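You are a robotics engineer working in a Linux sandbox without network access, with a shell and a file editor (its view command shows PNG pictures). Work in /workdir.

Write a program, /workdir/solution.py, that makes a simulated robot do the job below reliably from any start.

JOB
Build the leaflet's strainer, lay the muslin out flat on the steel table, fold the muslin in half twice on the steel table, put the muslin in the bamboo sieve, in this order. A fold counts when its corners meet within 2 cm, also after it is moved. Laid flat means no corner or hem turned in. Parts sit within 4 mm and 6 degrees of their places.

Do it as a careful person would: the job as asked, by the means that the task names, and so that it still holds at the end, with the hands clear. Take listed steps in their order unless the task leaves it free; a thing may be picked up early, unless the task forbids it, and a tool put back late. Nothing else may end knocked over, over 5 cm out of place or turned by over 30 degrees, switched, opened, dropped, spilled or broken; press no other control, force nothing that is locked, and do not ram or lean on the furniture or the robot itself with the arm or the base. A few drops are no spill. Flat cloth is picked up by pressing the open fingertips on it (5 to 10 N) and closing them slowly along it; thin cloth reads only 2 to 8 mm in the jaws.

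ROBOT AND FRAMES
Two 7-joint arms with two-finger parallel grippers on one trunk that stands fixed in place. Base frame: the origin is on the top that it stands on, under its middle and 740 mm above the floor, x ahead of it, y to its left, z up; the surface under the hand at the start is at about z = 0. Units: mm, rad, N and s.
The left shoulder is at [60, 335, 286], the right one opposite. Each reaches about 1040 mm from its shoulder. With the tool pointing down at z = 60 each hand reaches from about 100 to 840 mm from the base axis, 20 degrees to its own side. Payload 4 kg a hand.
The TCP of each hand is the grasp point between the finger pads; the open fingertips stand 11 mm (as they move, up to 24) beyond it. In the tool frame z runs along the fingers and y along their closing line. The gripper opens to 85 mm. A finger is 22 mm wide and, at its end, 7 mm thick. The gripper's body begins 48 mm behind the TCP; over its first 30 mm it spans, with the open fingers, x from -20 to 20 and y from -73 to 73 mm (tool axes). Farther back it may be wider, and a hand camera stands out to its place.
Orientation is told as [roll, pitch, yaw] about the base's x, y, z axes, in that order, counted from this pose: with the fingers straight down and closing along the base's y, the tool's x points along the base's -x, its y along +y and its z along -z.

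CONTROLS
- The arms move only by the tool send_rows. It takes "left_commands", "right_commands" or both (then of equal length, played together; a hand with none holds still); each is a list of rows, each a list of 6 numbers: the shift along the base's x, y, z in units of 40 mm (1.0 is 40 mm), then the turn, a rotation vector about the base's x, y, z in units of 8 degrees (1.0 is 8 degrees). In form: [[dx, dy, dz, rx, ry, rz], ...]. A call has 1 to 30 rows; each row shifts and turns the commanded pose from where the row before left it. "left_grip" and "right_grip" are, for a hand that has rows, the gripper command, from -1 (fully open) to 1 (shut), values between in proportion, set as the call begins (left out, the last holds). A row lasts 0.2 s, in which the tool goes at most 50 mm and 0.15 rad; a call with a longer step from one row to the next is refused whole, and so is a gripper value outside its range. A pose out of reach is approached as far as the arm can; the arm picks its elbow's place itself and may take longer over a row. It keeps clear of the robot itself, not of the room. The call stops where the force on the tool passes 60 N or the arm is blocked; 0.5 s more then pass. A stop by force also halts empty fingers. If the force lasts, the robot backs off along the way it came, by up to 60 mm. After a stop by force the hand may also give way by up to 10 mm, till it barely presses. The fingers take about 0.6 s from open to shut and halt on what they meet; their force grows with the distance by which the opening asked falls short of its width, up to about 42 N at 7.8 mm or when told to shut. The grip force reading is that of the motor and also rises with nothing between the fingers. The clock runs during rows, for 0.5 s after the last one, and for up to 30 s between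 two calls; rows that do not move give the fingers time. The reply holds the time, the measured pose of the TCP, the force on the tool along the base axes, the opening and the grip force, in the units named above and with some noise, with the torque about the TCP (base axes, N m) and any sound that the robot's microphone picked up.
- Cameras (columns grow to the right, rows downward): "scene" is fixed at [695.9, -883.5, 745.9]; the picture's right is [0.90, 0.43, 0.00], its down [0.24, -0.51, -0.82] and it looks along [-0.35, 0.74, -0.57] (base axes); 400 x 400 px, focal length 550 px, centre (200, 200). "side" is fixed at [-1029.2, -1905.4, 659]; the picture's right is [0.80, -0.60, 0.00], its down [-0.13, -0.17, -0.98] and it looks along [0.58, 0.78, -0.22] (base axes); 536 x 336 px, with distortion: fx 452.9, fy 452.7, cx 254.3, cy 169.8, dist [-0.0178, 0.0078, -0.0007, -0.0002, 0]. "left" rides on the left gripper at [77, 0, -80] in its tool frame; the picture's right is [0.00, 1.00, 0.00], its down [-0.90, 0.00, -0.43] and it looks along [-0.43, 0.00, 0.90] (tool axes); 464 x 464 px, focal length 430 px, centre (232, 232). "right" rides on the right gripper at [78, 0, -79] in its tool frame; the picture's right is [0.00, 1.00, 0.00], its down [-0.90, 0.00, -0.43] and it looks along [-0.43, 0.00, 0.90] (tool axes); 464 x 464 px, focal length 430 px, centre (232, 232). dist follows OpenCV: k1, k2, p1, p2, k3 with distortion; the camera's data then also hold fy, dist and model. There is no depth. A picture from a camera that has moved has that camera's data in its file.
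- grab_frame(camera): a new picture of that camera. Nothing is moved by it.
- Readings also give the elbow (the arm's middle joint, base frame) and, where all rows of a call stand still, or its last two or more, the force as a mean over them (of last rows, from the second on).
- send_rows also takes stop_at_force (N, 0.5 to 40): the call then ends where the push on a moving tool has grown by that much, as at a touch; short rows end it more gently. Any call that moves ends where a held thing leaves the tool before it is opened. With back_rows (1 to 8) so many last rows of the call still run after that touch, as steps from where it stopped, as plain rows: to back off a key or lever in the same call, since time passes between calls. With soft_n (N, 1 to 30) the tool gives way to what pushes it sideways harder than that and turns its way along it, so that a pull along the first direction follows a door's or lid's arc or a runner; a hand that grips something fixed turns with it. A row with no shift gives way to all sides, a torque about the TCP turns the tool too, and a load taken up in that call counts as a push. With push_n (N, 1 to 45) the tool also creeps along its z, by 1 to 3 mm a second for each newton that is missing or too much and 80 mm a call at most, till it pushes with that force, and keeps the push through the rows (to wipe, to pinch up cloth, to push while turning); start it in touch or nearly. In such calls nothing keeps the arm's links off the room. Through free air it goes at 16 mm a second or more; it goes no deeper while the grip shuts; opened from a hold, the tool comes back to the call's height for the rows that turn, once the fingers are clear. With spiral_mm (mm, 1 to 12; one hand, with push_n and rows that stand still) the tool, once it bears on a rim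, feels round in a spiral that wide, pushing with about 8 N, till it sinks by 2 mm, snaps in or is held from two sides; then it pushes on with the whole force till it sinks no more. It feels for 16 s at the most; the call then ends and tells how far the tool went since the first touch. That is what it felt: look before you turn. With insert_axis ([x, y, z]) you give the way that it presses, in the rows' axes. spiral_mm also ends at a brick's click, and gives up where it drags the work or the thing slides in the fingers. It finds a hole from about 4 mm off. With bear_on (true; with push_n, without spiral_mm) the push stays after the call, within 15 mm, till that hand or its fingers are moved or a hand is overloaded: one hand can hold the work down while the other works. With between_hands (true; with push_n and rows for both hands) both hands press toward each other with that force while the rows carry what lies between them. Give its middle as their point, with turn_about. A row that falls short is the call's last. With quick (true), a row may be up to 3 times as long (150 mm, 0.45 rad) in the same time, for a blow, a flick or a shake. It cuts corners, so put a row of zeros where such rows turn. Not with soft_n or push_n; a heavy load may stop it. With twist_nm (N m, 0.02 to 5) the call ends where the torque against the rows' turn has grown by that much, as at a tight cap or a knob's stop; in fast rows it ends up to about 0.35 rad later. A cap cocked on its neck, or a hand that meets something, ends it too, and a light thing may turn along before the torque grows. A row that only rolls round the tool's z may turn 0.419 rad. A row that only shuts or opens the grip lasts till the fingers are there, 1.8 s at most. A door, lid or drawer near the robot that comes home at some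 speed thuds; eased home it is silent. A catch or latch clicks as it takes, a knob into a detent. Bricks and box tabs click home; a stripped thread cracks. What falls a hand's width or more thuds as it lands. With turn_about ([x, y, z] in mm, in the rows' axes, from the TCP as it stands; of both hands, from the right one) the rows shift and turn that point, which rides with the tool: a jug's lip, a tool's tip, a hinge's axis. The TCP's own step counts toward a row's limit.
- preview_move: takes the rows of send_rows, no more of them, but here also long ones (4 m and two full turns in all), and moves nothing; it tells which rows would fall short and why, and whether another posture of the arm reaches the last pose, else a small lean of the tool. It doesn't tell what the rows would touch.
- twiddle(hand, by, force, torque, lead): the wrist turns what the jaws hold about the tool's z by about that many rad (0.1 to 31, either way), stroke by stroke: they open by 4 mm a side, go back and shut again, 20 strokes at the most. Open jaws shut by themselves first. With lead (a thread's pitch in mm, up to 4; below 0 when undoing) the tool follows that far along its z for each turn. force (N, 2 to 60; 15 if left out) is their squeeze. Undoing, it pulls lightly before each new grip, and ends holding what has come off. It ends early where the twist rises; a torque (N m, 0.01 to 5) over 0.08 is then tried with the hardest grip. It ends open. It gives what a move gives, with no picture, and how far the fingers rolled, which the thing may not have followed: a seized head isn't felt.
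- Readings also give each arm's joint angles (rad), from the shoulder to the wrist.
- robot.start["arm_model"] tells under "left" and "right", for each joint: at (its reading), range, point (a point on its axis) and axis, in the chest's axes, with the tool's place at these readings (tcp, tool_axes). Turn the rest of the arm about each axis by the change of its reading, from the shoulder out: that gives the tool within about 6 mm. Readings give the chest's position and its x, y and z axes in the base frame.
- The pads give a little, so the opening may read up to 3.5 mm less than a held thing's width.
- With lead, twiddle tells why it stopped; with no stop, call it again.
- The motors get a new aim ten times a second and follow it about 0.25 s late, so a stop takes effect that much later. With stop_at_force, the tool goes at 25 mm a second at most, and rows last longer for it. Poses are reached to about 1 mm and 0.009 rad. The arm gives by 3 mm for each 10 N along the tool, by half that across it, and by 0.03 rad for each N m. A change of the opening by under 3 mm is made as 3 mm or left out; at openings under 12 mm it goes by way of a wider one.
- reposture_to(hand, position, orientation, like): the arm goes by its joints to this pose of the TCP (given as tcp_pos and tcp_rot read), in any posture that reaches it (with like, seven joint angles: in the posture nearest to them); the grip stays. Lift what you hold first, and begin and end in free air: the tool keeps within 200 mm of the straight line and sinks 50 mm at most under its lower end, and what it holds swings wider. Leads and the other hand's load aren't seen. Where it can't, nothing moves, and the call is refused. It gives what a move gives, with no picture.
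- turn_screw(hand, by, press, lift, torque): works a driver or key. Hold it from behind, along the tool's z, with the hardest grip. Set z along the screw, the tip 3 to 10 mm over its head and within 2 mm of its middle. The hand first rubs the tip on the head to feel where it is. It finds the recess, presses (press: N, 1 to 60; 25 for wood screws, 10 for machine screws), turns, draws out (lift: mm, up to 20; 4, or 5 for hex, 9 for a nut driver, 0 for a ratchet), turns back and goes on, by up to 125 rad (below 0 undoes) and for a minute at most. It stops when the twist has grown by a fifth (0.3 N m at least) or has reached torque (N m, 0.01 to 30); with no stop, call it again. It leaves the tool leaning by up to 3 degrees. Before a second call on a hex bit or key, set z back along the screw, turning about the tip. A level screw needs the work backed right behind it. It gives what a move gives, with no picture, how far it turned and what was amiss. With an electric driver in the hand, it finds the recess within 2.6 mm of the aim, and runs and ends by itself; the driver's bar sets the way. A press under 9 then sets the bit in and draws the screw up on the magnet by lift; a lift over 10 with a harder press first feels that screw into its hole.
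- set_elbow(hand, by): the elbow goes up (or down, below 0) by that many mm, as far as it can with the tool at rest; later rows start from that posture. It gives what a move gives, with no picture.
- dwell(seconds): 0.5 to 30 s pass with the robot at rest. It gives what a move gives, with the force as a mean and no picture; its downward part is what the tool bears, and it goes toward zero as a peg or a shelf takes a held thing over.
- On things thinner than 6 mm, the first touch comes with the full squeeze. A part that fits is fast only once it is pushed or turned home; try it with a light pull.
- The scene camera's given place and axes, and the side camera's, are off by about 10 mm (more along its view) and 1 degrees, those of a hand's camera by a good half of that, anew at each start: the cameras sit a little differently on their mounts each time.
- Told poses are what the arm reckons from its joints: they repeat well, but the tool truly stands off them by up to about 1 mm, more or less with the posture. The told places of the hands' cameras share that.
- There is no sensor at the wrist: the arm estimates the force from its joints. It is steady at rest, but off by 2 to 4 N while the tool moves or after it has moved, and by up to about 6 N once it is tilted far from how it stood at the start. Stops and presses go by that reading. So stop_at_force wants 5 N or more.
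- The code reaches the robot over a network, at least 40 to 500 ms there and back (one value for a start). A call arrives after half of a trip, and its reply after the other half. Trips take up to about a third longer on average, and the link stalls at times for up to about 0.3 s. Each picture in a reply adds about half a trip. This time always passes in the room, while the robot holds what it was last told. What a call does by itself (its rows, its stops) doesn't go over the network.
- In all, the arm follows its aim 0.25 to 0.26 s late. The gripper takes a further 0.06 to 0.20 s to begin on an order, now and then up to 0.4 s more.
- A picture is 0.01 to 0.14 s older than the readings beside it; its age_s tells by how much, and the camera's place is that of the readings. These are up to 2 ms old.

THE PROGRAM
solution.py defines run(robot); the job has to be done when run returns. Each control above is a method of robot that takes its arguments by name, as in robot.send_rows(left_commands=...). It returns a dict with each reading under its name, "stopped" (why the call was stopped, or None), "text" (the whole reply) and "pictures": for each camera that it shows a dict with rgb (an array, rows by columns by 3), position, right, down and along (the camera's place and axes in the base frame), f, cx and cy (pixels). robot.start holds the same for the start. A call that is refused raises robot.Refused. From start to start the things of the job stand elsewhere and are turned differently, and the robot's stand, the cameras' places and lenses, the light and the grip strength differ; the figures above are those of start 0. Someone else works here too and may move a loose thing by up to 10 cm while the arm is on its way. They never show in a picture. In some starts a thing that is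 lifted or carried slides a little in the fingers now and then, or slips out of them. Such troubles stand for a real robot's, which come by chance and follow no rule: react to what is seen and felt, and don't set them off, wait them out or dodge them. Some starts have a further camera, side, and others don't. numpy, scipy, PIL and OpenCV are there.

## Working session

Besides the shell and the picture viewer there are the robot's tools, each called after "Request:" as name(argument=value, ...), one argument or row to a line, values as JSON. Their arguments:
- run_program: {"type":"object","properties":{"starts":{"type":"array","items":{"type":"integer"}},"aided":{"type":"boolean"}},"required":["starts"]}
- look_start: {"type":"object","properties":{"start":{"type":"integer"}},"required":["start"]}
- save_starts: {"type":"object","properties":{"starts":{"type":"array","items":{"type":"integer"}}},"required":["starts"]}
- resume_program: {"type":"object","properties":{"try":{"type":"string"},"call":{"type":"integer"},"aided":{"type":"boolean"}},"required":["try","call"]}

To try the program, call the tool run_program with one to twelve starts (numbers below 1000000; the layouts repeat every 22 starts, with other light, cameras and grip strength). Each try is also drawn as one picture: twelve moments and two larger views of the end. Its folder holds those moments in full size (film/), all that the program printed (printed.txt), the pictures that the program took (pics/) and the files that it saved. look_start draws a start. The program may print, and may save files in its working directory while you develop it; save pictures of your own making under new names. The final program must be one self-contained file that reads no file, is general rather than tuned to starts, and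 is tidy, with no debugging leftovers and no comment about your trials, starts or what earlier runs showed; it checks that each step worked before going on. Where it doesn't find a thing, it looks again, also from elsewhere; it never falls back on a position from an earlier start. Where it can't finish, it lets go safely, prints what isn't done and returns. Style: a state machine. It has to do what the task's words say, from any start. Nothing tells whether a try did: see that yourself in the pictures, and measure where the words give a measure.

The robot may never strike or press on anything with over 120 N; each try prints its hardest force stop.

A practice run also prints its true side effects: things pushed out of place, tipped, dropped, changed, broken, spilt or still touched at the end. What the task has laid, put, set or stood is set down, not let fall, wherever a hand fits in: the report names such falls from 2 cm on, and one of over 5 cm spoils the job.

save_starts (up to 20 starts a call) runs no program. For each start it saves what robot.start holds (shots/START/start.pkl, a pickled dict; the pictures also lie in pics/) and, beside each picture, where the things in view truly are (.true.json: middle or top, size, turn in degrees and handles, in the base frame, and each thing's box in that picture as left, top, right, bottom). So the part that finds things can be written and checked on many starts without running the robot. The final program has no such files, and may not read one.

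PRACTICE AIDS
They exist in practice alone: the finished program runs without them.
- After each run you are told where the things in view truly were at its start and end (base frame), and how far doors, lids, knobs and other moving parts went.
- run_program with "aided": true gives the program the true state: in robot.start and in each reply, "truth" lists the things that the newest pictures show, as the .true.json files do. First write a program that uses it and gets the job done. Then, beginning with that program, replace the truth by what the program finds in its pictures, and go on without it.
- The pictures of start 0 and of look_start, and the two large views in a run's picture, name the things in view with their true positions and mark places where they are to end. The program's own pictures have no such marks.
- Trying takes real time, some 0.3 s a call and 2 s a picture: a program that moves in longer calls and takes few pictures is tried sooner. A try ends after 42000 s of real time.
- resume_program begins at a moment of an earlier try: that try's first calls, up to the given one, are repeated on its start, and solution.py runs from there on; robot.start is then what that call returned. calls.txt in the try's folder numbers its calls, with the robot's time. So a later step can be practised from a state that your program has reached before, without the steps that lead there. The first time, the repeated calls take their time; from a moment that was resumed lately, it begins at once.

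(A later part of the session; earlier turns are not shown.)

```bash
cd /workdir; cat src/10_geometry.py src/40_motion.py
```

```text
"""Builds the strainer, spreads the muslin, folds it twice and lays it in the sieve.

Lengths are in mm and angles in degrees, in the base frame. A pose is an array
[x, y, z, yaw, pitch, roll]; for a thing, x, y, z is the middle of its underside.
"""
import itertools
import re
from dataclasses import dataclass, field
from functools import cached_property
from typing import Callable

import cv2
import numpy as np
from scipy.ndimage import gaussian_filter1d
from scipy.optimize import least_squares
from scipy.signal import find_peaks
from scipy.spatial.transform import Rotation

HANDS = ("left", "right")
OTHER = {"left": "right", "right": "left"}
SIDE = {"left": 1, "right": -1}
YAW, PITCH, ROLL = 3, 4, 5


class Setback(Exception):
    """A step did not work, but may be tried again."""


# ---------------------------------------------------------------- geometry

def pose(x=0.0, y=0.0, z=0.0, yaw=0.0, pitch=0.0, roll=0.0):
    return np.array([x, y, z, yaw, pitch, roll], float)


def axes_of(p):
    """The rotation matrix of a pose."""
    (cy, cp, cr), (sy, sp, sr) = np.cos(np.radians(p[3:])), np.sin(np.radians(p[3:]))
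    return np.array([[cy * cp, cy * sp * sr - sy * cr, cy * sp * cr + sy * sr],
                     [sy * cp, sy * sp * sr + cy * cr, sy * sp * cr - cy * sr],
                     [-sp, cp * sr, cp * cr]])


def to_base(p, points):
    return np.asarray(points, float) @ axes_of(p).T + p[:3]


def to_local(p, points):
    return (np.asarray(points, float) - p[:3]) @ axes_of(p)


def pose_from(place, axes, yaw_near):
    roll, pitch, yaw = Rotation.from_matrix(axes).as_euler("xyz", degrees=True)
    return pose(*place, yaw_near + wrap(yaw - yaw_near), pitch, roll)


def placed(frame, local):
    """A pose that is given in this frame, in the base frame."""
    return pose_from(to_base(frame, local[:3]), axes_of(frame) @ axes_of(local), frame[3] + local[3])


def seen_from(frame, p):
    """A pose that is given in the base frame, in this frame."""
    return pose_from(to_local(frame, p[:3]), axes_of(frame).T @ axes_of(p), p[3] - frame[3])


def wrap(angle, period=360.0):
    return (angle + period / 2) % period - period / 2


def length(v):
    return np.linalg.norm(v, axis=-1)


def unit(v):
    v = np.asarray(v, float)
    return v / (length(v)[..., None] + 1e-9)


def heading(v):
    return np.degrees(np.arctan2(v[1], v[0]))


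def direction(angle):
    return np.array([np.cos(np.radians(angle)), np.sin(np.radians(angle))])


def across(v):
    """A vector of the plane, turned a quarter to the left."""
    return np.stack([-v[..., 1], v[..., 0]], axis=-1)


def at_height(points, z):
    points = np.asarray(points, float)[..., :2]
    return np.concatenate([points, np.broadcast_to(z, points.shape[:-1])[..., None]], axis=-1)


def box_corners(box):
    return np.array(list(itertools.product(*box)), float)


def between(a, b, count):
    """So many evenly spaced poses after a, up to b."""
    return a + np.multiply.outer(np.arange(1, count + 1) / count, b - a)


# ---------------------------------------------------------------- room and reach

SHOULDER = {hand: np.array([60.0, 335.0 * SIDE[hand], 286.0]) for hand in HANDS}
UPPER_ARM, FOREARM, HAND_LENGTH = 421, 314, 310
WIDE_OPEN, PINCH_OPENING = 85, 36
PARKED = {"left": pose(400, 420, 320, 150), "right": pose(400, -440, 320, 210)}


def hand_balls(p, opening):
    """Balls (x, y, z, radius) that fill a hand, its camera and its wrist."""
    finger = opening / 2
    balls = [(-78, 0, 100, 20), (45, 0, 105, 24), (0, 0, 125, 40), (0, 0, 175, 38), (0, 0, 225, 38),
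             (0, 0, 275, 48), (0, 0, 310, 55)]
    for side in (-1, 1):
        balls += [(-55, 28 * side, 155, 26), (0, 48 * side, 72, 22), (0, (finger + 18) * side, 32, 17),
                  (0, (finger + 2) * side, -6, 10)]
    balls = np.array(balls, float)
    return np.column_stack([to_base(p, balls[:, :3]), balls[:, 3]])


def gap(balls, others):
    return (length(balls[:, None, :3] - others[:, :3]) - balls[:, None, 3] - others[:, 3]).min()


def wrist_of(hand, p):
    """Where the wrist is, from the shoulder."""
    return to_base(p, [0, 0, HAND_LENGTH]) - SHOULDER[hand]


def unwound(hand, p):
    """The pose with its yaw counted within the one turn that the wrist can make."""
    bearing = heading(wrist_of(hand, p))
    return pose(*p[:3], bearing + (p[3] - bearing) % 360, *p[4:])


def forearm_to(wrist):
    """The forearm's direction, with the elbow up."""
    reach = length(wrist)
    bend = np.clip((FOREARM ** 2 + reach ** 2 - UPPER_ARM ** 2) / (2 * FOREARM * reach), -1, 1)
    slope = np.arcsin(wrist[2] / reach) - np.arccos(bend)
    return np.append(unit(wrist[:2]) * np.cos(slope), np.sin(slope))


def arm_balls(hand, p, opening):
    """Balls that fill an arm and its hand."""
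    wrist = wrist_of(hand, p)
    elbow = wrist - FOREARM * forearm_to(wrist)
    points = np.vstack([between(wrist, elbow, 4), between(elbow, 0.5 * elbow, 2)])
    return np.vstack([hand_balls(p, opening), np.column_stack([points + SHOULDER[hand], np.full(len(points), 55)])])


def strain(hand, p):
    """0 where the arm takes this pose with ease, 1 or more at its limits."""
    wrist = wrist_of(hand, p)
    reach, out = length(wrist), length(wrist[:2])
    kink = np.degrees(np.arccos(np.clip(-forearm_to(wrist) @ axes_of(p)[:, 2], -1, 1)))
    twist = abs(p[3] - heading(wrist) - 180)
    return max(0.0, (300 - reach) / 45, (reach - 680) / 42, (270 - out) / 110, (kink - 95) / 20,
               (twist - 140) / 30, (abs(heading(wrist)) - 80) / 30)


class Room:
    """What the hands have to keep clear of."""

    POSTS = ((0, 0, 62, 120), (0, 0, 35, 800), (60, 330, 50, 340), (60, -330, 50, 340))  # x, y, radius, height

    def __init__(self):
        self.wall, self.right_edge, self.left_edge = np.inf, -np.inf, np.inf
        self.things = []

    def distances(self, points, ignore=()):
        """From each point to the nearest obstacle other than the table top."""
        nearest = self.wall - points[:, 0]
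        for x, y, radius, height in self.POSTS:
            nearest = np.minimum(nearest, np.maximum(length(points[:, :2] - [x, y]) - radius, points[:, 2] - height))
        for thing in self.things:
            if thing not in ignore:
                local = to_local(thing.pose, points)
                for low, high in np.transpose(thing.shape.boxes, (0, 2, 1)):
                    beyond = np.maximum(low - local, local - high)
                    nearest = np.minimum(nearest, length(np.maximum(beyond, 0)) + np.minimum(beyond.max(axis=1), 0))
        return nearest

    def solids(self):
        """The corners of everything that may block a view."""
        ring = direction(np.arange(0, 360, 30)).T
        posts = [np.vstack([at_height([x, y] + radius * ring, z) for z in (0, min(height, 340))])
                 for x, y, radius, height in self.POSTS]
        return posts + [thing.solids(4)[0] for thing in self.things]

    def clearance(self, balls, ignore=()):
        return (self.distances(balls[:, :3], ignore) - balls[:, 3]).min()


def awkwardness(room, poses, ignore=()):
    """Near 0 where the hands take these poses with ease and in the clear, over 1 at the limit."""
    cost, bodies = 0.0, []
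    for hand, p in poses.items():
        balls = arm_balls(hand, p, PINCH_OPENING)
        radii = balls[:, 3]
        free = np.minimum(room.distances(balls[:, :3], ignore), np.where(radii > 10, balls[:, 2], np.inf)) - radii
        cost += strain(hand, p) ** 4 + 7 * max(0, 1 - (free / np.clip(1.3 * radii - 5, 12, 32)).min()) ** 2
        bodies.append(balls)
    if len(poses) > 1:
        crossed = (poses["right"] - poses["left"])[1]
        cost += (max(0, 35 - gap(*bodies)) / 18) ** 2 + (max(0, crossed) / 200) ** 2
    return cost


def find_way(start, goal, clear, moving):
    """Waypoints for a pair of hands: straight, else over the top, else where branches from both ends meet."""
    if clear(start, goal):
        return [goal]
    trees = [[start]], [[goal]]
    for rise in (0, 70, 150):
        up, over = start.copy(), goal.copy()
        up[:, 2] = over[:, 2] = np.maximum(start, goal)[:, 2] + rise * moving[:, 0]
        if clear(start, up) and clear(goal, over):
            if clear(up, over):
                return [up, over, goal]
            trees[0].append([start, up])
            trees[1].append([goal, over])
    chance = np.random.default_rng(0)
    for k in range(2500):
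        near, far = trees[k % 2], trees[1 - k % 2]
        branch = near[int(len(near) * chance.random() ** 2)]
        stride = chance.normal(size=(2, 6)) * pose(70, 70, 60, 25) * chance.random()
        node = branch[-1] + chance.random((2, 6)) ** 3 * (far[0][0] - branch[-1]) + moving * stride
        if clear(branch[-1], node):
            near.append(branch + [node])
            other = min(far, key=lambda other: length(other[-1] - node).sum() * (1 + chance.random()))
            if clear(node, other[-1]):
                way, kept = (near[-1] + other[::-1])[::1 - 2 * (k % 2)], [0]
                while kept[-1] < len(way) - 1:
                    reached = (j for j in range(len(way) - 1, kept[-1] + 1, -1) if clear(way[kept[-1]], way[j]))
                    kept.append(next(reached, kept[-1] + 1))
                return [way[j] for j in kept[1:]]
    return None


def eye_pose(target, distance, yaw, tilt=0.0):
    """The hand's pose in which its camera looks at the target, so far tilted from straight down."""
    p = pose(yaw=yaw, pitch=25.5 - tilt)
    p[:3] = to_base(pose(*target, yaw, -tilt), [0, 0, distance]) - axes_of(p) @ [-77, 0, 80]
    return p


# ---------------------------------------------------------------- the arms

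class Slipped(Setback):
    """What a hand held has left it."""


class Arms:
    def __init__(self, robot, room):
        self.robot, self.room = robot, room
        self.readings = robot.start
        self.mounts = {hand: pose() for hand in HANDS}
        self.casts = {}
        self.last_yaw = {hand: 180.0 for hand in HANDS}

    def pose(self, hand):
        roll, pitch, yaw = np.degrees(self.readings[hand + "_tcp_rot"])
        yaw = self.last_yaw[hand] + wrap(yaw - self.last_yaw[hand])
        return pose(*self.readings[hand + "_tcp_pos"], yaw, pitch, roll)

    def opening(self, hand):
        return self.readings[hand + "_gripper_width"]

    def force(self, hand):
        return np.array(self.readings[hand + "_contact_force"], float)

    def balls(self, hand):
        return hand_balls(self.pose(hand), self.opening(hand))

    def play(self, paths, grips=None, despite_slips=False, **options):
        """Takes the hands through their poses, one a row. Tells whether a touch ended it early."""
        options.update({hand + "_grip": 1 - 2 * opening / WIDE_OPEN for hand, opening in (grips or {}).items()})
        done, aims = 0, {hand: self.pose(hand) for hand in paths}
        while done < max(map(len, paths.values())):
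            commands = {}
            for hand, path in paths.items():
                poses = np.vstack([aims[hand], path[done:done + 30]])
                turns = Rotation.from_matrix([axes_of(b) @ axes_of(a).T for a, b in zip(poses, poses[1:])])
                rows = np.hstack([np.diff(poses[:, :3], axis=0) / 40, turns.as_rotvec(degrees=True) / 8])
                commands[hand + "_commands"], aims[hand] = rows.tolist(), poses[-1]
            self.readings = self.robot.send_rows(**commands, **options)
            stopped = self.readings["stopped"]
            row = re.search(r"stopped in row (\d+)", self.readings["text"])
            done += int(row[1]) if row else 30
            self.last_yaw.update({hand: path[:done][-1][YAW] for hand, path in paths.items()})
            if stopped and "left the tool" in stopped:
                if not despite_slips:
                    raise Slipped(stopped)
                aims = {hand: self.pose(hand) for hand in paths}
            elif stopped:
                if not options.keys() & {"stop_at_force", "spiral_mm"}:
                    raise Setback(stopped)
                return True
        return False

    def move(self, routes, step=45.0, grips=None, rest=1, **options):
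        """Moves each hand in straight lines through its pose or poses, `step` mm a row."""
        routes = {hand: np.vstack([self.pose(hand), route]) for hand, route in routes.items()}
        paths = {hand: [] for hand in routes}
        for k in range(1, max(map(len, routes.values()))):
            legs = {hand: route[[min(k - 1, len(route) - 1), min(k, len(route) - 1)]] for hand, route in routes.items()}
            count = max(max(length((b - a)[:3]) / step, length((b - a)[3:]) / 7.5) for a, b in legs.values())
            for hand, (a, b) in legs.items():
                paths[hand].extend(between(a, b, int(count) + 1))
        return self.play({hand: path + path[-1:] * rest for hand, path in paths.items()}, grips, **options)

    def shift(self, hands, by, **options):
        return self.move({hand: self.pose(hand) + pose(*by) for hand in hands}, **options)

    def grip(self, hands, opening, **options):
        self.shift(hands, (0, 0, 0), grips={hand: opening for hand in hands}, **{"rest": 0, **options})

    def route(self, goals, opening=None, load=None, ignore=()):
        """For each of these hands, the poses by which it gets to its goal in the clear, with the balls of its load."""
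        start = np.array([self.pose(hand) for hand in HANDS])
        goal = np.array([goals.get(hand, p) for hand, p in zip(HANDS, start)])

        def trouble(pair):
            bodies, values = [], []
            for hand, p in zip(HANDS, pair):
                balls = arm_balls(hand, p, opening if hand in goals and opening else self.opening(hand))
                if hand in goals and load is not None:
                    balls = np.vstack([balls, np.column_stack([to_base(p, load[:, :3]), load[:, 3]])])
                if hand in goals:
                    values += [15 - self.room.clearance(balls, ignore), 70 - (balls[:, 2] - balls[:, 3]).min(),
                               30 * (strain(hand, p) - 0.9)]
                bodies.append(balls)
            return np.array(values + [20 - gap(*bodies)])

        limits = np.maximum(np.maximum(trouble(start), trouble(goal)), 0) + 2

        def clear(a, b):
            pairs = between(a, b, int(length(b - a).max() / 20) + 1)
            return all((trouble(pair) < limits).all() for pair in itertools.chain(pairs[::-5], pairs))

        way = find_way(start, goal, clear, np.array([[hand in goals] for hand in HANDS]))
        if way is None:
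            raise Setback("there is no clear way for the hands")
        return {hand: [pair[HANDS.index(hand)] for pair in way] for hand in goals}

    def travel(self, goals, opening=None):
        """Takes empty hands through free air, and straightens an arm whose elbow has drifted on the way."""
        grips = None if opening is None else {hand: opening for hand in goals}
        self.move(self.route(goals, opening), grips=grips, rest=2)
        for hand, goal in goals.items():
            awry = abs(self.readings[hand + "_joint angles"][2]) > 0.9 or length(self.pose(hand) - goal) > 8
            balls = self.balls(hand)
            if awry and goal[2] > 200 and min(self.room.clearance(balls), gap(balls, self.balls(OTHER[hand]))) > 90:
                self.reposture(hand, goal)
        self.check_arrival(goals)

    def check_arrival(self, goals):
        for hand, goal in goals.items():
            if length(self.pose(hand) - goal) > 8:
                raise Setback(f"the {hand} hand fell short of its place")

    def reposture(self, hand, p):
        """Goes to a pose in free air, with the elbow up and the wrist unwound."""
        bearing = heading(wrist_of(hand, p))
        like = [-SIDE[hand] * np.radians(bearing), 0.2, 0, 1.6, 0, 1.3, -SIDE[hand] * np.radians(p[3] - bearing - 180)]
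        self.readings = self.robot.reposture_to(hand=hand, position=p[:3].tolist(), like=[float(v) for v in like],
                                                orientation=np.radians(wrap(p[:2:-1])).tolist())
        self.last_yaw[hand] = p[3]

    def park(self, *hands):
        away = {hand: PARKED[hand] for hand in hands if length(self.pose(hand) - PARKED[hand]) > 8}
        if away:
            self.travel(away)

    def viewpoint(self, hand, target, distance, yaws=range(0, 360, 30), tilts=(0, 12, 25)):
        """The easiest of these poses for looking at the target. The first of the tilts is preferred."""
        def cost(p):
            balls = hand_balls(p, WIDE_OPEN)
            tight = max(0, 30 - self.room.clearance(balls), 50 - gap(balls, self.balls(OTHER[hand])))
            return (3 * strain(hand, p) ** 2 + tight / 10 + abs(p[3] - self.pose(hand)[3]) / 400
                    + abs(p[4] - poses[0][4]) / 60)

        poses = [unwound(hand, eye_pose(target, distance, yaw, tilt)) for tilt in tilts for yaw in yaws]
        return min(poses, key=cost)

    def look(self, hand):
        picture = self.robot.grab_frame(camera=hand)["pictures"][hand]
        view = View(picture, hand, self.mounts[hand], self.casts.get(hand))
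        for box in finger_boxes(self.opening(hand)):
            view.hide(to_base(self.pose(hand), box_corners(box)))
        for *centre, radius in self.balls(OTHER[hand]):
            view.hide(centre + box_corners([(-radius, radius)] * 3) @ view.told_axes.T)
        return view

    def look_from(self, viewpoints):
        self.travel(viewpoints, WIDE_OPEN)
        return [self.look(hand) for hand in viewpoints]

    def look_at(self, hand, *where, **how):
        return self.look_from({hand: self.viewpoint(hand, *where, **how)})[0]
```

```bash
cd /workdir; cat src/60_muslin.py
```

```text
# ---------------------------------------------------------------- the muslin

SIEVE_WALLS = Shape("sieve", tuple(box for wall in ((99, 108), (-108, -99))
                                  for box in ((wall, (-108, 108), (0, 42)), ((-108, 108), wall, (0, 42)))), 90)
HEM = 315            # the muslin's side
FINGERTIPS = 24      # how far the shut fingertips stand beyond the grasp point
LAYING_DRAG = 60
STYLE = dict(gather=50, push=9, lay_tilt=0, open=24, pat=1, stroke=4, hold=20, speed=10)


def holding(tip):
    """The hand's pose in which its fingertips have this pose, with their lowest edge at its height."""
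    edge = np.abs(axes_of(tip)[2, :2]) @ [11, 8]
    return pose(*to_base(tip, [0, 0, FINGERTIPS]) + [0, 0, edge], *tip[3:])


def fingertips(p):
    return to_base(p, [0, 0, -FINGERTIPS])[:2]


def widened(poses, span):
    """The two hands' poses, with their fingertips so far apart."""
    way = fingertips(poses["left"]) - fingertips(poses["right"])
    return {hand: p + pose(*SIDE[hand] * unit(way) * (span - length(way)) / 2) for hand, p in poses.items()}


def plan_course(room, stations, limit=np.inf, give=(45, 45, 35), free=(YAW, PITCH, ROLL)):
    """Leans the hands to suit, at each of these poses of their fingertips. Gives the cost and the hands' poses.

    `give` is the yaw, pitch and roll that cost as much as a pose at the limit. At the first pose, only
    the `free` angles change.
    """
    hands = list(stations[0])
    leans, worst, course = np.zeros((len(hands), 6)), 0.0, []
    for station in stations:
        def poses(leans):
            return {hand: holding(station[hand] + lean) for hand, lean in zip(hands, leans)}

        def cost(leans, before=leans):
            return awkwardness(room, poses(leans)) + ((np.vstack([leans, leans - before])[:, 3:] / give) ** 2).sum() / 3

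        changes = [way * change.reshape(-1, 6) for j, change in enumerate(np.eye(leans.size)) for way in (6, -6)
                   if j % 6 in ((YAW, PITCH, ROLL) if course else free)]
        least, improving = cost(leans), True
        while improving and least > 0.02:
            improving = False
            for change in changes:
                while (value := cost(leans + change)) < least - 0.003:
                    least, leans, improving = value, leans + change, True
        course.append(poses(leans))
        on_the_way = zip(*(between(course[-2:][0][hand], course[-1][hand], 4) for hand in hands))
        worst = max(worst, least, *(awkwardness(room, dict(zip(hands, pair))) for pair in on_the_way))
        if worst > limit:
            return np.inf, None
    return worst, course


# Which hand takes the left end of a line of cloth, and how each is turned to it.
TWO_HANDED = list(itertools.product((HANDS, HANDS[::-1]), itertools.product((90, 270), repeat=2)))


def line(middle, span, splay=0.0):
    """The poses of the left and the right end of a line that lies across this pose, each so far turned outward."""
    return [placed(middle, pose(0, side * span / 2, 0, side * splay)) for side in (1, -1)]


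def plan_line(room, lines, limit=3.0, holds=TWO_HANDED, **options):
    """The easiest way to hold a line of cloth by its ends and take it through these places: cost, hold and course.

    Each place is given as the poses of the line's left and right end.
    """
    best = np.inf, None, None
    for hold in holds:
        stations = [{} for _ in lines]
        for ends, hand, yaw in zip(zip(*lines), *hold):
            tips = [placed(end, pose(yaw=yaw)) for end in ends]
            for station, tip in zip(stations, tips):
                station[hand] = tip + unwound(hand, tips[0]) - tips[0]
        cost, course = plan_course(room, stations, min(limit, best[0]), **options)
        if course:
            best = cost, hold, course
    return best


def side_of(box, k):
    """The pose of the middle of a box's side, facing inwards, that side's length and the box's depth."""
    a, b, _, far = np.roll(box, -k, axis=0)
    return pose(*(a + b) / 2, 0, heading(far - a)), length(b - a), length(far - a)


def folding(box, k, F):
    """The way of side k of the box over to the opposite side, and on past it."""
    side, width, depth = side_of(box, k)
    run = depth - F['bite'] - F['short']
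    arc = [(0, 0, -F['roll'] / F['tilt'])] + [(ahead * run, rise * run, tilt) for ahead, rise, tilt in ((0.04, 0.09, 0), (0.25, 0.29, 0), (0.48, F['arc'], 0.2), (0.7, 0.8 * F['arc'], 0.6))]
    arc += [(run - 30, 38 + F['z'], 1), (run, F['z'], 1), (run + F['sweep'], F['z'] + F['rise'], 1)]
    return [line(placed(side, pose(F['bite'] - F['opening'] / 2 + ahead, 0, z, 0, F['tilt'] * tilt)),
             width - 2 * F['side'] - F['slack'] * (z > 0)) for ahead, z, tilt in arc]


def stowing(box, k, sieve, turn, F):
    """The way of side k of the folded muslin up and into the sieve, where it trails the rest behind it."""
    side, width, depth = side_of(box, k)
    floor = pose(*sieve[:2], sieve[2] + 4, side[3] + wrap(sieve[3] + turn - side[3]))
    end = F['inset'] - depth / 2 + 15
    lift = [placed(side, pose(F['inset'] + ahead, 0, z, 0, -F['roll'] * (z == 0))) for ahead, z in ((0, 0), (4, 45), (50, 130), (90, 190))]
    lay = [placed(floor, pose(end + behind, 0, z, 0, -tilt)) for behind, z, tilt in
           ((158 - F['inset'], 225, 0), (158 - F['inset'], 160 - F['inset'], 0), (70, 95, 0), (20, 42, F['tilt'] / 2), (0, F['z'], F['tilt']))]
    carry = between(lift[-1], lay[0], 4)[:-1]
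    carry[:, 2] = lay[0][2]
    return [line(p, width - 2 * F['side'] - F['slack'] * (p[2] > 0)) for p in lift + list(carry) + lay]


def trailing(start, end, drop, tilt=0):
    """The way of a line of cloth up till the rest hangs free, and its way down so that the rest trails behind it."""
    end = pose(*end[:3], start[3] + wrap(end[3] - start[3]))
    down = [placed(end, pose(-behind, 0, z, 0, lean * tilt)) for behind, z, lean in
            ((drop + LAYING_DRAG, drop + 30, 0), (0.5 * drop + 45, 0.5 * drop, 0), (40, 28, 1), (0, 6, 1))]
    up = [start + pose(z=z) for z in (0, 60, down[0][2])]
    return up + list(between(up[-1], down[0], 1 + int(abs(end[3] - start[3]) / 35))), down


def lanes_in(room):
    """For each direction of laying, the cost and the best place for the open muslin's middle."""
    middles = Grid((220, -60), (460, 300), 10).points.reshape(-1, 2)
    rim = np.array([p for p in itertools.product(np.linspace(-HEM / 2, HEM / 2, 9), repeat=2) if HEM / 2 in np.abs(p)])
    lanes = []
    for angle in range(0, 360, 15):
        def crowding(points, z, margin):
            points = middles[:, None] + points @ axes_of(pose(yaw=angle))[:2, :2].T
            free = room.distances(at_height(points, z).reshape(-1, 3)).reshape(len(middles), -1)
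            return (np.maximum(margin - np.minimum(free, room.left_edge - points[..., 1]).min(axis=1), 0) / 45) ** 2

        costs = (crowding(rim, 10, 50) + crowding(rim, 160, 110) + crowding(rim - [LAYING_DRAG + 30, 0], 10, 25)
                 + (length(middles - [340, 40]) / 300) ** 2)
        lanes.append((costs.min(), angle, middles[costs.argmin()]))
    return lanes


def strokes_for(outline):
    """Strokes (end, direction, length) along the hems, out to each corner that is turned in or too near its neighbour."""
    corners = outline.corners
    for k, turn in itertools.product(range(4), (1, -1)):
        hem, dent = corners[k] - corners[(k + turn) % 4], outline.dents[k]
        missing = max(0.0, HEM - length(hem))
        if dent > 12 or missing > 16:
            end = corners[k] + max(14, dent) * unit(corners[(k - turn) % 4] - corners[k]) + (15 + missing) * unit(hem)
            yield end, unit(hem), 2 * (dent + missing) + 55


def hem_cost(outline, a, b):
    """Low where the outline between two tips looks like a whole hem between two corners."""
    span = length(b.place - a.place)
    bulge = (outline.stretch(a, b) - a.place) @ -across(unit(b.place - a.place))
    return (max(HEM - 10 - span, 4 * (span - HEM - 5), 0) / 100 + bulge.max() / 30 - bulge.min() / 100
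            + sum(max(tip.angle - 92, (tip.angle - 92) / 6) for tip in (a, b)) / 40)


class Muslin:
    """Spreads, folds and carries the muslin with both hands."""

    def __init__(self, arms, room):
        self.arms, self.room = arms, room
        self.lanes = lanes_in(room)
        self.place = min(self.lanes)[2]
        self.outline, self.let_go_at, self.doubt, self.misses = None, [], 0.0, 0

    def glance(self, place, turn=35):
        """A view from each hand, looking back towards the robot, where the steel mirrors least."""
        return self.arms.look_from({
            hand: self.arms.viewpoint(hand, at_height(place + [-15, 50 * SIDE[hand]], 0), 560,
                                      [180 + turn * SIDE[hand]], (20, 28)) for hand in HANDS})

    def look(self):
        """Finds the whole outline."""
        views, place = [], self.place
        for elsewhere in ((330, -60), (330, 260), (200, 60)):
            views += self.glance(np.clip(place, (230, -90), (420, 170)))
            self.outline = find_cloth(views, self.room)
            if self.outline is not None and len(self.outline.hidden) < 12:
                break
            place = elsewhere if self.outline is None else self.outline.hidden.mean(axis=0)
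        if self.outline is None:
            raise Setback("the muslin is not in view on the table")
        self.place = self.outline.middle
        note('LOOK', len(views), round(self.outline.area / HEM ** 2, 2), self.outline.sides, self.outline.dents, self.place, true('muslin'))
        return self.outline

    def follow(self, course, step=30, **options):
        self.arms.move({hand: [poses[hand] for poses in course] for hand in course[0]}, step=step, despite_slips=True, **options)

    def hover(self, poses, opening):
        self.arms.travel({hand: p + pose(z=85) for hand, p in poses.items()}, opening)

    def pinch(self, poses, gathered=None):
        """Presses the open fingertips on the cloth and closes them along it."""
        arms, hands = self.arms, list(poses)
        arms.move({hand: p + pose(z=6) for hand, p in poses.items()}, step=20, rest=2)
        arms.shift(hands, (0, 0, 0), rest=7, push_n=STYLE['push'])
        if gathered and length(gathered['left'] - poses['left']) > 3:
            arms.move({hand: arms.pose(hand) + gathered[hand] - poses[hand] for hand in hands}, step=8, push_n=STYLE['push'])
        arms.grip(hands, 0, push_n=STYLE['push'])
        note('pinched', [arms.opening(h) for h in hands])

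    def hems(self, poses, outward, expected, reach):
        """How far beyond each hand's fingertips, if they had these poses, its camera sees the cloth end."""
        found = {}
        for hand, p in poses.items():
            view, inward = self.arms.look(hand), unit(fingertips(poses[OTHER[hand]]) - fingertips(p))
            beyond = (hem_beyond(view, fingertips(p) + expected * outward + aside * inward, outward, reach) for aside in (0, 15, 30, 45))
            found[hand] = next((distance for distance in beyond if distance is not None), None)
        return found

    def holds(self):
        return min(map(self.arms.opening, HANDS)) > 0.4

    def let_go(self, hands):
        self.arms.grip(hands, PINCH_OPENING)
        self.arms.shift(hands, (0, 0, 70), step=20, rest=0)

    def plan_laying(self, a, b, flipped):
        """The easiest way to lift the muslin by two tips and lay it out behind them."""
        inset = 16 + 5 * (self.misses % 3)
        tips = [pose(*tip.place - inset * tip.outward, 0, heading(tip.outward)) for tip in (b, a)[::1 - 2 * flipped]]
        way = (tips[0] - tips[1])[:2]
        start, splay = pose(*(tips[0] + tips[1])[:3] / 2, heading(way) - 90), 135 if flipped else 45
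        for tip, side in zip(tips, (1, -1)):
            tip[3] = start[3] + side * splay + wrap(tip[3] - start[3] - side * splay)
        span = min(length(way), HEM - STYLE['gather'])
        gathered = [tip - pose(*side * unit(way) * (length(way) - span) / 2) for tip, side in zip(tips, (1, -1))]
        raised = [tip + pose(z=60) for tip in gathered]
        span = min(span, HEM - 50)
        holds = [hold for hold in TWO_HANDED if plan_line(self.room, [tips], 1.5, [hold], free=(YAW, PITCH))[2]]
        best, plan = min(self.lanes)[0] + 2, None
        for extra, angle, middle in sorted((cost + abs(wrap(angle - start[3])) / 300, angle, middle)
                                           for cost, angle, middle in self.lanes):
            if extra + 0.25 > best:
                break
            up, down = trailing(start, placed(pose(*middle, 0, angle), pose(HEM / 2 - 15)), HEM - 15, STYLE['lay_tilt'] * flipped)
            lines = [tips, gathered, raised] + [line(p, span, splay) for p in up[2:] + down]
            cost, hold, course = plan_line(self.room, lines + [line(down[-1], HEM - 30, splay)], min(1.5, best - extra), holds, free=(YAW, PITCH))
            if course:
                best, plan = cost + extra, (course[:len(up) + 1], course[len(up) + 1:-1], middle)
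        return best, plan

    def stretch(self):
        """Draws the hands apart till the cloth between them is taut. Gives how far apart they are then."""
        arms = self.arms
        stopped = arms.move(widened({hand: arms.pose(hand) for hand in HANDS}, HEM - 28), step=3, stop_at_force=7)
        left, right = (fingertips(arms.pose(hand)) for hand in HANDS)
        note('stretch', stopped, length(left - right), [arms.opening(h) for h in HANDS])
        return length(left - right) - 8

    def lift(self, grasp, raised):
        """Raises the pinched cloth a little, and sets it back if a hand has not got it."""
        self.follow([raised])
        if not self.holds():
            self.follow([{hand: p + pose(z=5) for hand, p in grasp.items()}])
            self.let_go(HANDS)
            self.misses += 1
            raise Setback("the muslin is not between the fingers")
        self.misses = 0

    def spread(self, flipped):
        """Lifts the muslin by the two tips likeliest to be the ends of a hem, stretches it and lays it out."""
        outline = self.outline
        again = {tip.index: self.doubt * any(length(tip.place - place) < 55 for place in self.let_go_at) for tip in outline.tips}
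        pairs = [(hem_cost(outline, a, b) + again[a.index] + again[b.index], a, b) for a, b in itertools.permutations(outline.tips, 2)
                 if length(a.place - b.place) > 130]
        for c, a, b in sorted(pairs, key=lambda pair: pair[0]):
            cost, plan = self.plan_laying(a, b, flipped)
            note('PAIR', c, a.place, a.angle, b.place, b.angle, 'flip', flipped, 'cost', cost, plan and plan[1][-1])
            if plan:
                break
        else:
            raise Setback("no two tips of the muslin are within reach")
        course, down, middle = plan
        self.hover(course[0], PINCH_OPENING)
        self.pinch(course[0], course[1])
        self.lift(course[1], course[2])
        self.follow(course[3:], step=40)
        span = self.stretch()
        course = [widened(poses, span) for poses in down]
        self.follow(course)
        note('laid', [self.arms.opening(h) for h in HANDS])
        self.place, self.let_go_at = middle, [fingertips(p) for p in course[-1].values()]
        self.doubt = 1.5 if span < HEM - 55 else 0.3
        self.let_go(HANDS)

    def wipe_off(self, poses):
        """Opens the fingers and draws them over the ridge that they have pinched up."""
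        self.arms.grip(poses, STYLE['open'])
        self.follow([poses], step=8)
        if STYLE['pat']:
            self.arms.shift(poses, (0, 0, 0), rest=3, push_n=6)
        self.arms.shift(poses, (0, 0, 60), step=20)

    def smooth(self, end, outward, run, backs=(170, 220)):
        """Holds the cloth down with one hand, and strokes it outward with the other, for this run up to the end."""
        arms, best, plan = self.arms, 1.5, None
        for back, (stroker, holder), flip, yaw in itertools.product(backs, (HANDS, HANDS[::-1]), (90, 270), (180, 120, 240)):
            hold = unwound(holder, pose(*end - (run + back) * outward, 0, yaw))
            first = unwound(stroker, pose(*end - run * outward, 0, heading(outward) + flip))
            cost, course = plan_course(self.room, [{holder: hold, stroker: first + pose(*ahead * outward)} for ahead in (0, run)],
                                       best, give=(45, 20, 35))
            if course:
                best, plan = cost - 0.05, (stroker, holder, course)
        if plan is None:
            raise Setback("a corner of the muslin is out of reach")
        stroker, holder, (first, last) = plan
        arms.travel({hand: p + pose(z=60) for hand, p in first.items()}, 0)
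        arms.move({hand: p + pose(z=3) for hand, p in first.items()}, step=20)
        arms.shift([holder], (0, 0, 0), rest=3, push_n=STYLE['hold'], bear_on=True)
        arms.move({stroker: last[stroker] + pose(z=3)}, step=STYLE['speed'], push_n=STYLE['stroke'])
        note('stroke', best, stroker, first[stroker], arms.pose(stroker) - last[stroker], arms.force(stroker), arms.force(holder))
        arms.shift(HANDS, (0, 0, 60), step=30)

    def snap(self, name):
        if STYLE.get('snap'): [self.arms.look(h) for h in HANDS]; note(name, true('muslin'))

    def fold(self, sides, F):
        plans = {k: plan_line(self.room, folding(self.outline.box, k, F), give=(25, 35, 35), free=(PITCH,)) for k in sides}
        k = min(plans, key=lambda k: plans[k][0])
        cost, hold, course = plans[k]
        note('FOLD', cost, k, hold, self.outline.box[k], F, course and course[-2])
        if course is None:
            raise Setback("the muslin's corners are out of reach")
        way = direction(side_of(self.outline.box, k)[0][3])
        self.hover(course[0], F['opening'])
        hems = self.hems(course[0], -way, F['bite'] - F['opening'] / 2, 20); note('near hems', hems)
        self.pinch({hand: p + pose(*-way * (hems[hand] or 0)) for hand, p in course[0].items()})
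        self.lift(course[0], course[1])
        self.follow(course[2:-2], step=18)
        hems = self.hems(course[-2], way, F['short'], 25); note('far hems', hems, true('muslin'))
        course = [{hand: p + pose(*way * (hems[hand] or 0)) for hand, p in poses.items()} for poses in course]
        self.follow(course[-2:-1], step=10)
        self.wipe_off(course[-1])
        self.snap('up')
        ends = np.roll(self.outline.box, -k, axis=0)[2:]
        self.way = way
        self.loose = ends.mean(axis=0) if len(sides) == 4 else min(ends, key=lambda end: length(end - self.loose))

    def stow(self, sieve, F):
        box = self.outline.box
        j = length(box - self.loose).argmin()
        sides = (j, j - 1) if F['by'] == 'open' else [max(range(4), key=lambda k: direction(side_of(box, k)[0][3]) @ self.way)]
        plans = [(*plan_line(self.room, stowing(box, k, sieve.pose, turn, F), give=(25, 35, 35), free=(PITCH,), limit=F['limit']), k) for turn in range(0, 360, 90) for k in sides]
        cost, hold, course, k = min(plans, key=lambda plan: plan[0])
        note('STOW', F, 'facing', direction(side_of(box, k)[0][3]) @ self.way, [p[0] for p in plans], hold, course and course[-1])
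        if course is None:
            raise Setback("the folded muslin is out of reach")
        way = direction(side_of(box, k)[0][3])
        self.hover(course[0], F['opening'])
        hems = self.hems(course[0], -way, F['inset'], 20); note('near hems', hems)
        self.pinch({hand: p + pose(*-way * (hems[hand] or 0)) for hand, p in course[0].items()})
        self.follow(course[1:-4], step=25)
        self.arms.robot.grab_frame(camera='scene'); note('hanging', true('muslin'))
        self.follow(course[-4:], step=15)
        self.snap('down')
        self.arms.grip(HANDS, F['open'])
        self.arms.shift(HANDS, (0, 0, 90), step=15)
        self.snap('up')

    def halve(self, sides, F):
        plans = {}
        for k in sides:
            side, width, depth = side_of(self.outline.box, k)
            start = placed(side, pose(depth / 2 - F['shift']))
            drop = depth / 2 - F['opening'] / 2 + 15
            end = placed(pose(*min(self.lanes)[2], 0, start[3]), pose(60))
            up, down = trailing(start, end, drop, F['tilt'])
            down.append(down[-1] + pose(*F['sweep'] * direction(start[3]), F['rise']))
            plans[k] = plan_line(self.room, [line(p + pose(z=4 * (p[2] > 0)), width - 2 * F['side'] - F['slack'] * (p[2] > 0)) for p in up + down[1:]], give=(25, 35, 35), free=(PITCH,))
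        k = min(plans, key=lambda k: plans[k][0])
        cost, hold, course = plans[k]
        note('HALVE', cost, side_of(self.outline.box, k), hold, F, course and course[0])
        if course is None:
            raise Setback("the muslin is out of reach")
        self.hover(course[0], F['opening'])
        self.pinch(course[0])
        self.follow(course[1:-4], step=25)
        self.arms.robot.grab_frame(camera='scene'); note('hanging', true('muslin'))
        self.follow(course[-4:-1], step=15)
        self.wipe_off(course[-1])
        self.snap('up')
        self.open_side = side_of(self.outline.box, k)[0]
```

```bash
cd /workdir; cat src/30_outline.py src/shim.py src/x_build.py tmp/r_full.py; cat tools/mk.sh tools/st.py; cat tmp/st.py; cat tmp/r.py
```

```text
# ---------------------------------------------------------------- the muslin's outline

FINE = Grid((-20, -340), (700, 520), 1.5)


@dataclass
class Tip:
    """A place where the outline comes to a point."""
    place: np.ndarray
    outward: np.ndarray
    angle: float
    index: int


@dataclass
class Outline:
    points: np.ndarray   # 2 mm apart, anticlockwise
    hidden: np.ndarray   # those of them beyond which no camera could see

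    @cached_property
    def area(self):
        return cv2.contourArea(self.points)

    @cached_property
    def middle(self):
        moments = cv2.moments(self.points)
        return np.array([moments["m10"], moments["m01"]]) / moments["m00"]

    @cached_property
    def box(self):
        """The corners of the smallest rectangle round it, anticlockwise, with a long side first."""
        corners = cv2.boxPoints(cv2.minAreaRect(self.points)).astype(float)
        corners = corners[np.argsort(heading((corners - corners.mean(axis=0)).T))]
        return np.roll(corners, -length(np.diff(corners[:3], axis=0)).argmax(), axis=0)

    @cached_property
    def size(self):
        return length(np.diff(self.box[:3], axis=0))

    @cached_property
    def corners(self):
        """Where the lines of its four sides meet, in the order of the box's corners."""
        lines = []
        for a, b in zip(self.box, np.roll(self.box, -1, axis=0)):
            along, inside = (self.points - a) @ (b - a) / length(b - a) ** 2, (self.points - self.middle) @ across(b - a)
            side = self.points[(np.abs(along - 0.5) < 0.38) & (inside < 0)]
            way, point = cv2.fitLine(side, cv2.DIST_HUBER, 0, 0.01, 0.01).reshape(2, 2)
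            lines.append(np.cross([*point, 1], [*way, 0]))
        meetings = np.cross(np.roll(lines, 1, axis=0), lines)
        return meetings[:, :2] / meetings[:, 2:]

    @cached_property
    def sides(self):
        return length(np.roll(self.corners, -1, axis=0) - self.corners)

    @cached_property
    def dents(self):
        """How far the outline stays from each of its corners."""
        return length(self.corners[:, None] - self.points).min(axis=1)

    @cached_property
    def tips(self):
        behind, ahead = (unit(sum(np.roll(self.points, way * k, axis=0) - self.points for k in range(8, 22)))
                         for way in (1, -1))
        angles = (heading(behind.T) - heading(ahead.T)) % 360
        sharpest = np.min([np.roll(angles, k) for k in range(-11, 12)], axis=0)
        return [Tip(self.points[k].astype(float), -unit(behind[k] + ahead[k]), angles[k], k)
                for k in np.flatnonzero((angles == sharpest) & (angles < 155))]

    def stretch(self, first, second):
        """The outline's points from one tip on to another."""
        return np.roll(self.points, -first.index, axis=0)[:(second.index - first.index) % len(self.points) + 1]


def find_cloth(views, room):
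    """The outline of what is warm in colour in every view of it and has a sharp edge, unlike the steel's reflections."""
    x, y = FINE.points.transpose(2, 0, 1)
    on_table = (x < room.wall - 10) & (y < room.left_edge - 6)
    maps, proofs = [], 0
    for view in views:
        for solid in room.solids():
            view.hide(solid)
        glare = cv2.GaussianBlur(view.rgb[..., 0], (0, 0), 0.8) > 246
        maps.append(view.from_above(np.maximum(view.warmth, np.where(glare, 0.06, -1)), FINE, 2))
        proofs = proofs + view.from_above(2 - glare, FINE, 2)[0]
    seen = on_table & (proofs > 1.5)
    warmth = np.min([np.where(clear, warm, 1) for warm, clear in maps], axis=0) * seen
    disc = cv2.getStructuringElement(cv2.MORPH_ELLIPSE, (9, 9))
    smooth = cv2.GaussianBlur(warmth, (0, 0), 1)
    contrast = np.max([cv2.morphologyEx(cv2.GaussianBlur(warm, (0, 0), 1), cv2.MORPH_GRADIENT, disc)
                       * cv2.erode(np.uint8(clear), disc, iterations=2) for warm, clear in maps], axis=0)
    best, core = 3.0, None
    for level in np.arange(0.015, 0.061, 0.005):
        patches = cv2.morphologyEx(np.uint8((smooth > level) & (smooth < 0.13)), cv2.MORPH_OPEN, np.ones((3, 3)))
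        for rim in cv2.findContours(patches, cv2.RETR_EXTERNAL, cv2.CHAIN_APPROX_NONE)[0]:
            score = (np.minimum(contrast[rim[:, 0, 1], rim[:, 0, 0]], 0.06) - 0.025).sum()
            if score > best and cv2.contourArea(rim) * FINE.cell ** 2 > 2500:
                best, core = score, cv2.fillPoly(np.zeros_like(patches), [rim], 1)
    if core is None:
        return None
    high, low = cv2.dilate(smooth, disc), cv2.erode(smooth, disc)
    edge = (2 * warmth > high + low) & (high - low > 0.025)
    cloth = (cv2.dilate(core, disc) & edge) | cv2.erode(core, np.ones((3, 3)))
    rim = max(cv2.findContours(cloth, cv2.RETR_EXTERNAL, cv2.CHAIN_APPROX_NONE)[0], key=len)[:, 0]
    points = gaussian_filter1d(FINE.place(rim), 1.2, axis=0, mode="wrap")
    run = np.cumsum(length(points - np.roll(points, 1, axis=0)))
    points = np.column_stack([np.interp(np.arange(0, run[-1], 2), run, v, period=run[-1]) for v in points.T])
    hidden = sample(cv2.erode(np.uint8(seen), disc), FINE.pixel(points)[None])[0] < 0.5
    return Outline(np.float32(points), points[hidden])


def hem_beyond(view, point, outward, reach):
    """How far beyond the point the outermost sharp edge lies in a close view, or None. The steel's reflections are blurred."""
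    steps = np.arange(-reach, reach, 0.3)
    lines = point + steps[:, None] * outward + np.arange(-8.5, 9, 0.5)[:, None, None] * across(outward)
    pixels = view.project(at_height(lines, 2))
    colours = sample(np.sqrt(view.balanced), pixels).reshape(7, 5, -1, 3).mean(axis=1)
    colours += 2 * (colours - colours.mean(axis=2, keepdims=True))
    fine, coarse = (gaussian_filter1d(colours, width, axis=1, order=1) for width in (2, 9))
    visible = cv2.erode(sample(view.clear, pixels), np.ones((1, 15))).reshape(7, 5, -1).min(axis=1) > 0.99
    found = []
    for sharpness in (length(fine) - length(coarse)) * visible:
        peaks, _ = find_peaks(sharpness, height=max(0.15, 0.2 * sharpness.max()))
        found.extend(steps[peaks[-1:]])
    if len(found) > 3 and np.sort(np.abs(found - np.median(found)))[3] < 3:
        return np.median(found)
    return None

# ---- practice shim
import re, pickle, time, builtins, traceback, sys
np.set_printoptions(precision=1,suppress=True,linewidth=250)
_f=open('log.txt','w'); _T0=time.time()
class Spy:
    n=0; t=0; truth={}
    def __init__(s,r):
        s.r=r; s.Refused=r.Refused; s.start=r.start
        if 'left_tcp_pos' not in s.start: s.start=r.dwell(seconds=0.5)
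        s.last=s.start
    def __getattr__(s,name):
        def call(**k):
            r=getattr(s.r,name)(**k); Spy.n+=1
            if r.get('truth'): Spy.truth=r['truth']
            if name=='grab_frame':
                fr=sys._getframe(1).f_locals.get('self')
                pickle.dump(dict(r,arms={a:b for a,b in s.last.items() if a!='pictures'},mounts=getattr(fr,'mounts',None),casts=getattr(fr,'casts',{})),open(f'p{Spy.n:03d}.pkl','wb'))
            elif 'left_tcp_pos' in r:
                s.last=r; Spy.t=r['t']
                extra=[l for l in r['text'].split('\n') if not l.startswith(('left_','right_','t:','chest','left joints','right joints')) and 'as much as was asked' not in l]
                if extra or name!='send_rows': note('   !',name,str(extra)[:260])
            return r
        return call
def note(*a): builtins.print(f'[{Spy.n} t{Spy.t:.0f} r{time.time()-_T0:.0f}]',*[round(float(x),2) if isinstance(x,(float,np.floating)) else re.sub(r'(\.\d\d)\d+',r'\1',re.sub(r'np.float\d+|array|\n','',str(x))) for x in a],file=_f,flush=True)
def true(name):
    return [(t['centre'],t['yaw'],t['tilt']) if name!='muslin' else (np.array(t['own_corners'],int).tolist(),t['top_z'],t['lies_open'],sorted(round(float(length(np.subtract(a,b)))) for a,b in itertools.combinations(t['own_corners'],2))) for t in Spy.truth if name in t['name'] and 'centre' in t]
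def build(robot):
    room=Room(); arms=Arms(robot,room); S=Strainer(arms,room)
    S.survey(); note('survey',arms.mounts,S.leaflet.pose,room.wall,room.right_edge,room.left_edge)
    for it in range(9):
        try:
            S.inspect_pan(); note('pan',S.pan.pose,S.pan.match,[(p.pose,round(p.match,2)) for k in SEATS for p in S.parts[k]],true('pan'),true('sieve'))
            if not S.free_seats(SIEVE): break
            S.add(BATTEN if S.free_seats(BATTEN) and not S.parts[SIEVE] else SIEVE)
        except Setback as e:
            note('SETBACK',e)
            for h in HANDS:
                if arms.pose(h)[2]<200: S.let_go(h)
    pickle.dump(dict(mounts=arms.mounts,casts=arms.casts,leaflet=S.leaflet.pose,pan=S.pan.pose,sieve=S.parts[SIEVE][0].pose,table=(room.wall,room.right_edge,room.left_edge)),open('state.pk','wb'))
    arms.park(*HANDS); note('BUILT')
    return room,arms,S
def run(robot):
  try:
    rng=np.random.default_rng(int(abs(sum(robot.start['left_tcp_pos']))*10+robot.start['pictures']['left']['rgb'].sum()%1000))
    room,arms,S=build(Spy(robot))
    sieve=S.parts[SIEVE][0]; room.things=[S.leaflet,S.pan,Thing(SIEVE_WALLS,sieve.pose)]
    if sieve.pose[2]<40: return
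    M=Muslin(arms,room); stroked=False; flat=False; STYLE['snap']=1; lays=0
    STYLE.update(first_flip=int(rng.choice([1,3]))); note('STYLE',STYLE)
    for it in range(13):
        try:
            o=M.look()
            if o.area>0.92*HEM**2 and not list(strokes_for(o)): flat=True; break
            if it==12: break
            STYLE.update(gather=int(rng.choice([0,50])),lay_tilt=int(rng.choice([0,20])))
            if not stroked and o.area>(0.78 if lays>STYLE['first_flip'] else 0.88)*HEM**2:
                stroked=True
                for end,u,run_ in strokes_for(o):
                    try: M.smooth(end,u,min(run_,150),(140,170))
                    except Setback as e: note('SETBACK',e)
            else:
                note('with',STYLE['gather'],STYLE['lay_tilt'])
                M.spread(bool(stroked or lays>=STYLE['first_flip'] and o.area>0.55*HEM**2)); stroked=False; lays+=1
        except Setback as e:
            note('SETBACK',e)
    note('FLAT',flat,it); print('FLAT',flat,it)
    if not flat: return
    M.fold(range(4),dict(side=14,bite=28,opening=34,roll=2,short=int(rng.choice([28,20])),z=7,tilt=25,sweep=35,rise=0,arc=0.37,slack=6)); M.look()
    M.fold((1,3),dict(side=17,bite=30,opening=36,roll=3,short=int(rng.choice([24,16])),z=10,tilt=25,sweep=37,rise=0,arc=0.37,slack=2))
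    M.look()
    M.stow(sieve,[dict(by='open',side=20,inset=42,opening=44,roll=0,z=8,tilt=0,slack=3,open=36,limit=4),dict(by='crease',side=20,inset=10,opening=40,roll=4,z=8,tilt=0,slack=3,open=26,limit=4)][rng.integers(2)])
    arms.park('left'); arms.look_at('right',at_height(sieve.pose,90),370,[270],[0]); note('END',true('muslin')); arms.park(*HANDS)
  except Exception as e: note(traceback.format_exc()); print('EXC',e)
#!/bin/bash
cd /workdir; cat src/[1-7]*.py src/shim.py "$@" > solution.py; python3 -c "import solution"
# writes tmp/st.py: restore(robot) for the given run dirs (picked by the true leaflet + mounts are per start, so key on joint/time)
import sys,pickle,numpy as np,re
out={}
for d in sys.argv[1:]:
    d,call=d.split(':')
    st=pickle.load(open(f'runs/{d}/state.pk','rb'))
    t=float([l for l in open(f'runs/{d}/calls.txt') if l.startswith(call+' ')][0].split()[1])
    cv=lambda v:{k:cv(x) for k,x in v.items()} if isinstance(v,dict) else np.array(v).tolist()
    out[t]=cv(st)
open('tmp/st.py','w').write(f'STATES={out!r}\n'+'''
def restore(robot):
    st=STATES[min(STATES,key=lambda t:abs(t-robot.r.start.get('t',robot.start['t']-1)))]
    pickle.dump(st,open('state.pk','wb'))
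    room=Room(); room.wall,room.right_edge,room.left_edge=st['table']
    room.things=[Thing(s,np.array(st[s.name])) for s in (LEAFLET,PAN,SIEVE)]
    arms=Arms(robot,room); arms.mounts={h:np.array(m) for h,m in st['mounts'].items()}; arms.casts={h:np.array(m) for h,m in st.get('casts',{}).items()}
    arms.last_yaw={h:unwound(h,arms.pose(h))[3] for h in HANDS}
    S=Strainer(arms,room); S.leaflet,S.pan=room.things[:2]; S.parts[SIEVE]=room.things[2:]
    return room,arms,S
''')
STATES={371.4: {'mounts': {'left': [6.2706451014549, 4.3374042785954865, 5.207162189607893, -0.43778870309841833, -0.9367900175756987, 0.2942715090550155], 'right': [0.53096055589231, 2.3355877191724743, 2.552007381603322, 0.36023978744980495, 0.3281092348504175, -0.307514940665321]}, 'casts': {'left': [0.9605973004790005, 1.0, 1.0491706553244704], 'right': [0.9737506639002294, 1.0, 1.0408107741923882]}, 'leaflet': [494.0, -176.0, 0.0, -1.5, 26.0, 0.0], 'pan': [339.25056465276515, -319.8845879802006, 0.0020990187177936923, 0.33822473883513626, 0.00022720428418609602, -0.0008646627272650064], 'sieve': [338.57964034131464, -318.40352439574093, 83.58347538893227, 0.5953980336194439, -0.013096742750310211, -0.0016608166191619384], 'table': [731.0, -455.0, 451.0]}}

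def restore(robot):
    st=STATES[min(STATES,key=lambda t:abs(t-robot.r.start.get('t',robot.start['t']-1)))]
    pickle.dump(st,open('state.pk','wb'))
    room=Room(); room.wall,room.right_edge,room.left_edge=st['table']
    room.things=[Thing(s,np.array(st[s.name])) for s in (LEAFLET,PAN,SIEVE)]
    arms=Arms(robot,room); arms.mounts={h:np.array(m) for h,m in st['mounts'].items()}; arms.casts={h:np.array(m) for h,m in st.get('casts',{}).items()}
    arms.last_yaw={h:unwound(h,arms.pose(h))[3] for h in HANDS}
    S=Strainer(arms,room); S.leaflet,S.pan=room.things[:2]; S.parts[SIEVE]=room.things[2:]
    return room,arms,S
def run(robot):
  try:
    robot=Spy(robot); room=Room(); arms=Arms(robot,room); S=Strainer(arms,room)
    S.survey(); S.inspect_pan()
    k=int(abs(robot.start['left_tcp_pos'][0])*10)%2
    for it in range(6):
      try:
        S.parts={BATTEN:[],SIEVE:[]}; S.find_loose_parts()
        part=sorted(S.parts[BATTEN],key=lambda p:p.pose[0])[k]
        arms.park('right'); S.examine('left',part)
        if it==0:
            # practice only: throw it over by a long lean
            import types
            src_roll=60
            edge=pose(0,-11.5); hold=pose(0,0,17+16,0)
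            opts=[]
            for flip,turn in itertools.product((0,180),(0,180)):
                hold=pose(0,0,33,flip); lean=unwound('left',placed(placed(part.pose,pose(0,0,0,turn,0,62)),seen_from(edge,hold)))
                opts.append((max(strain('left',lean),strain('left',unwound('left',placed(part.pose,hold))))+max(0,15-room.clearance(arm_balls('left',lean,20),[part]))/15,flip,turn,hold,lean))
            c,_,_,hold,lean=min(opts,key=lambda o:o[0]); note('practice lean',c,lean)
            g=S.pick('left',part,hold); S.carry('left',part,g,lean+pose(z=110)); arms.move({'left':lean+pose(z=12)},step=25); arms.move({'left':lean},step=3,stop_at_force=8)
            arms.grip(['left'],20,rest=1); arms.move({'left':[placed(arms.pose('left'),pose(z=b)) for b in (5,10,15,100)]},step=25); arms.park('left')
        elif it==1 and part.shape is BATTEN_ON_ITS_SIDE:
            part.shape=batten((-4.5,12.5),(4,19),12.5,23); part.pose[3]+=180
            global LEAN; LEAN=62; S.tip_over(part); LEAN=46
        elif part.shape is BATTEN: break
        else: S.tip_over(part)
      except Setback as e:
        note('SETBACK',e); LEAN=46
        for h in HANDS:
            if arms.pose(h)[2]<200: S.let_go(h)
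  except Exception as e: note(traceback.format_exc()); print('EXC',e)
```

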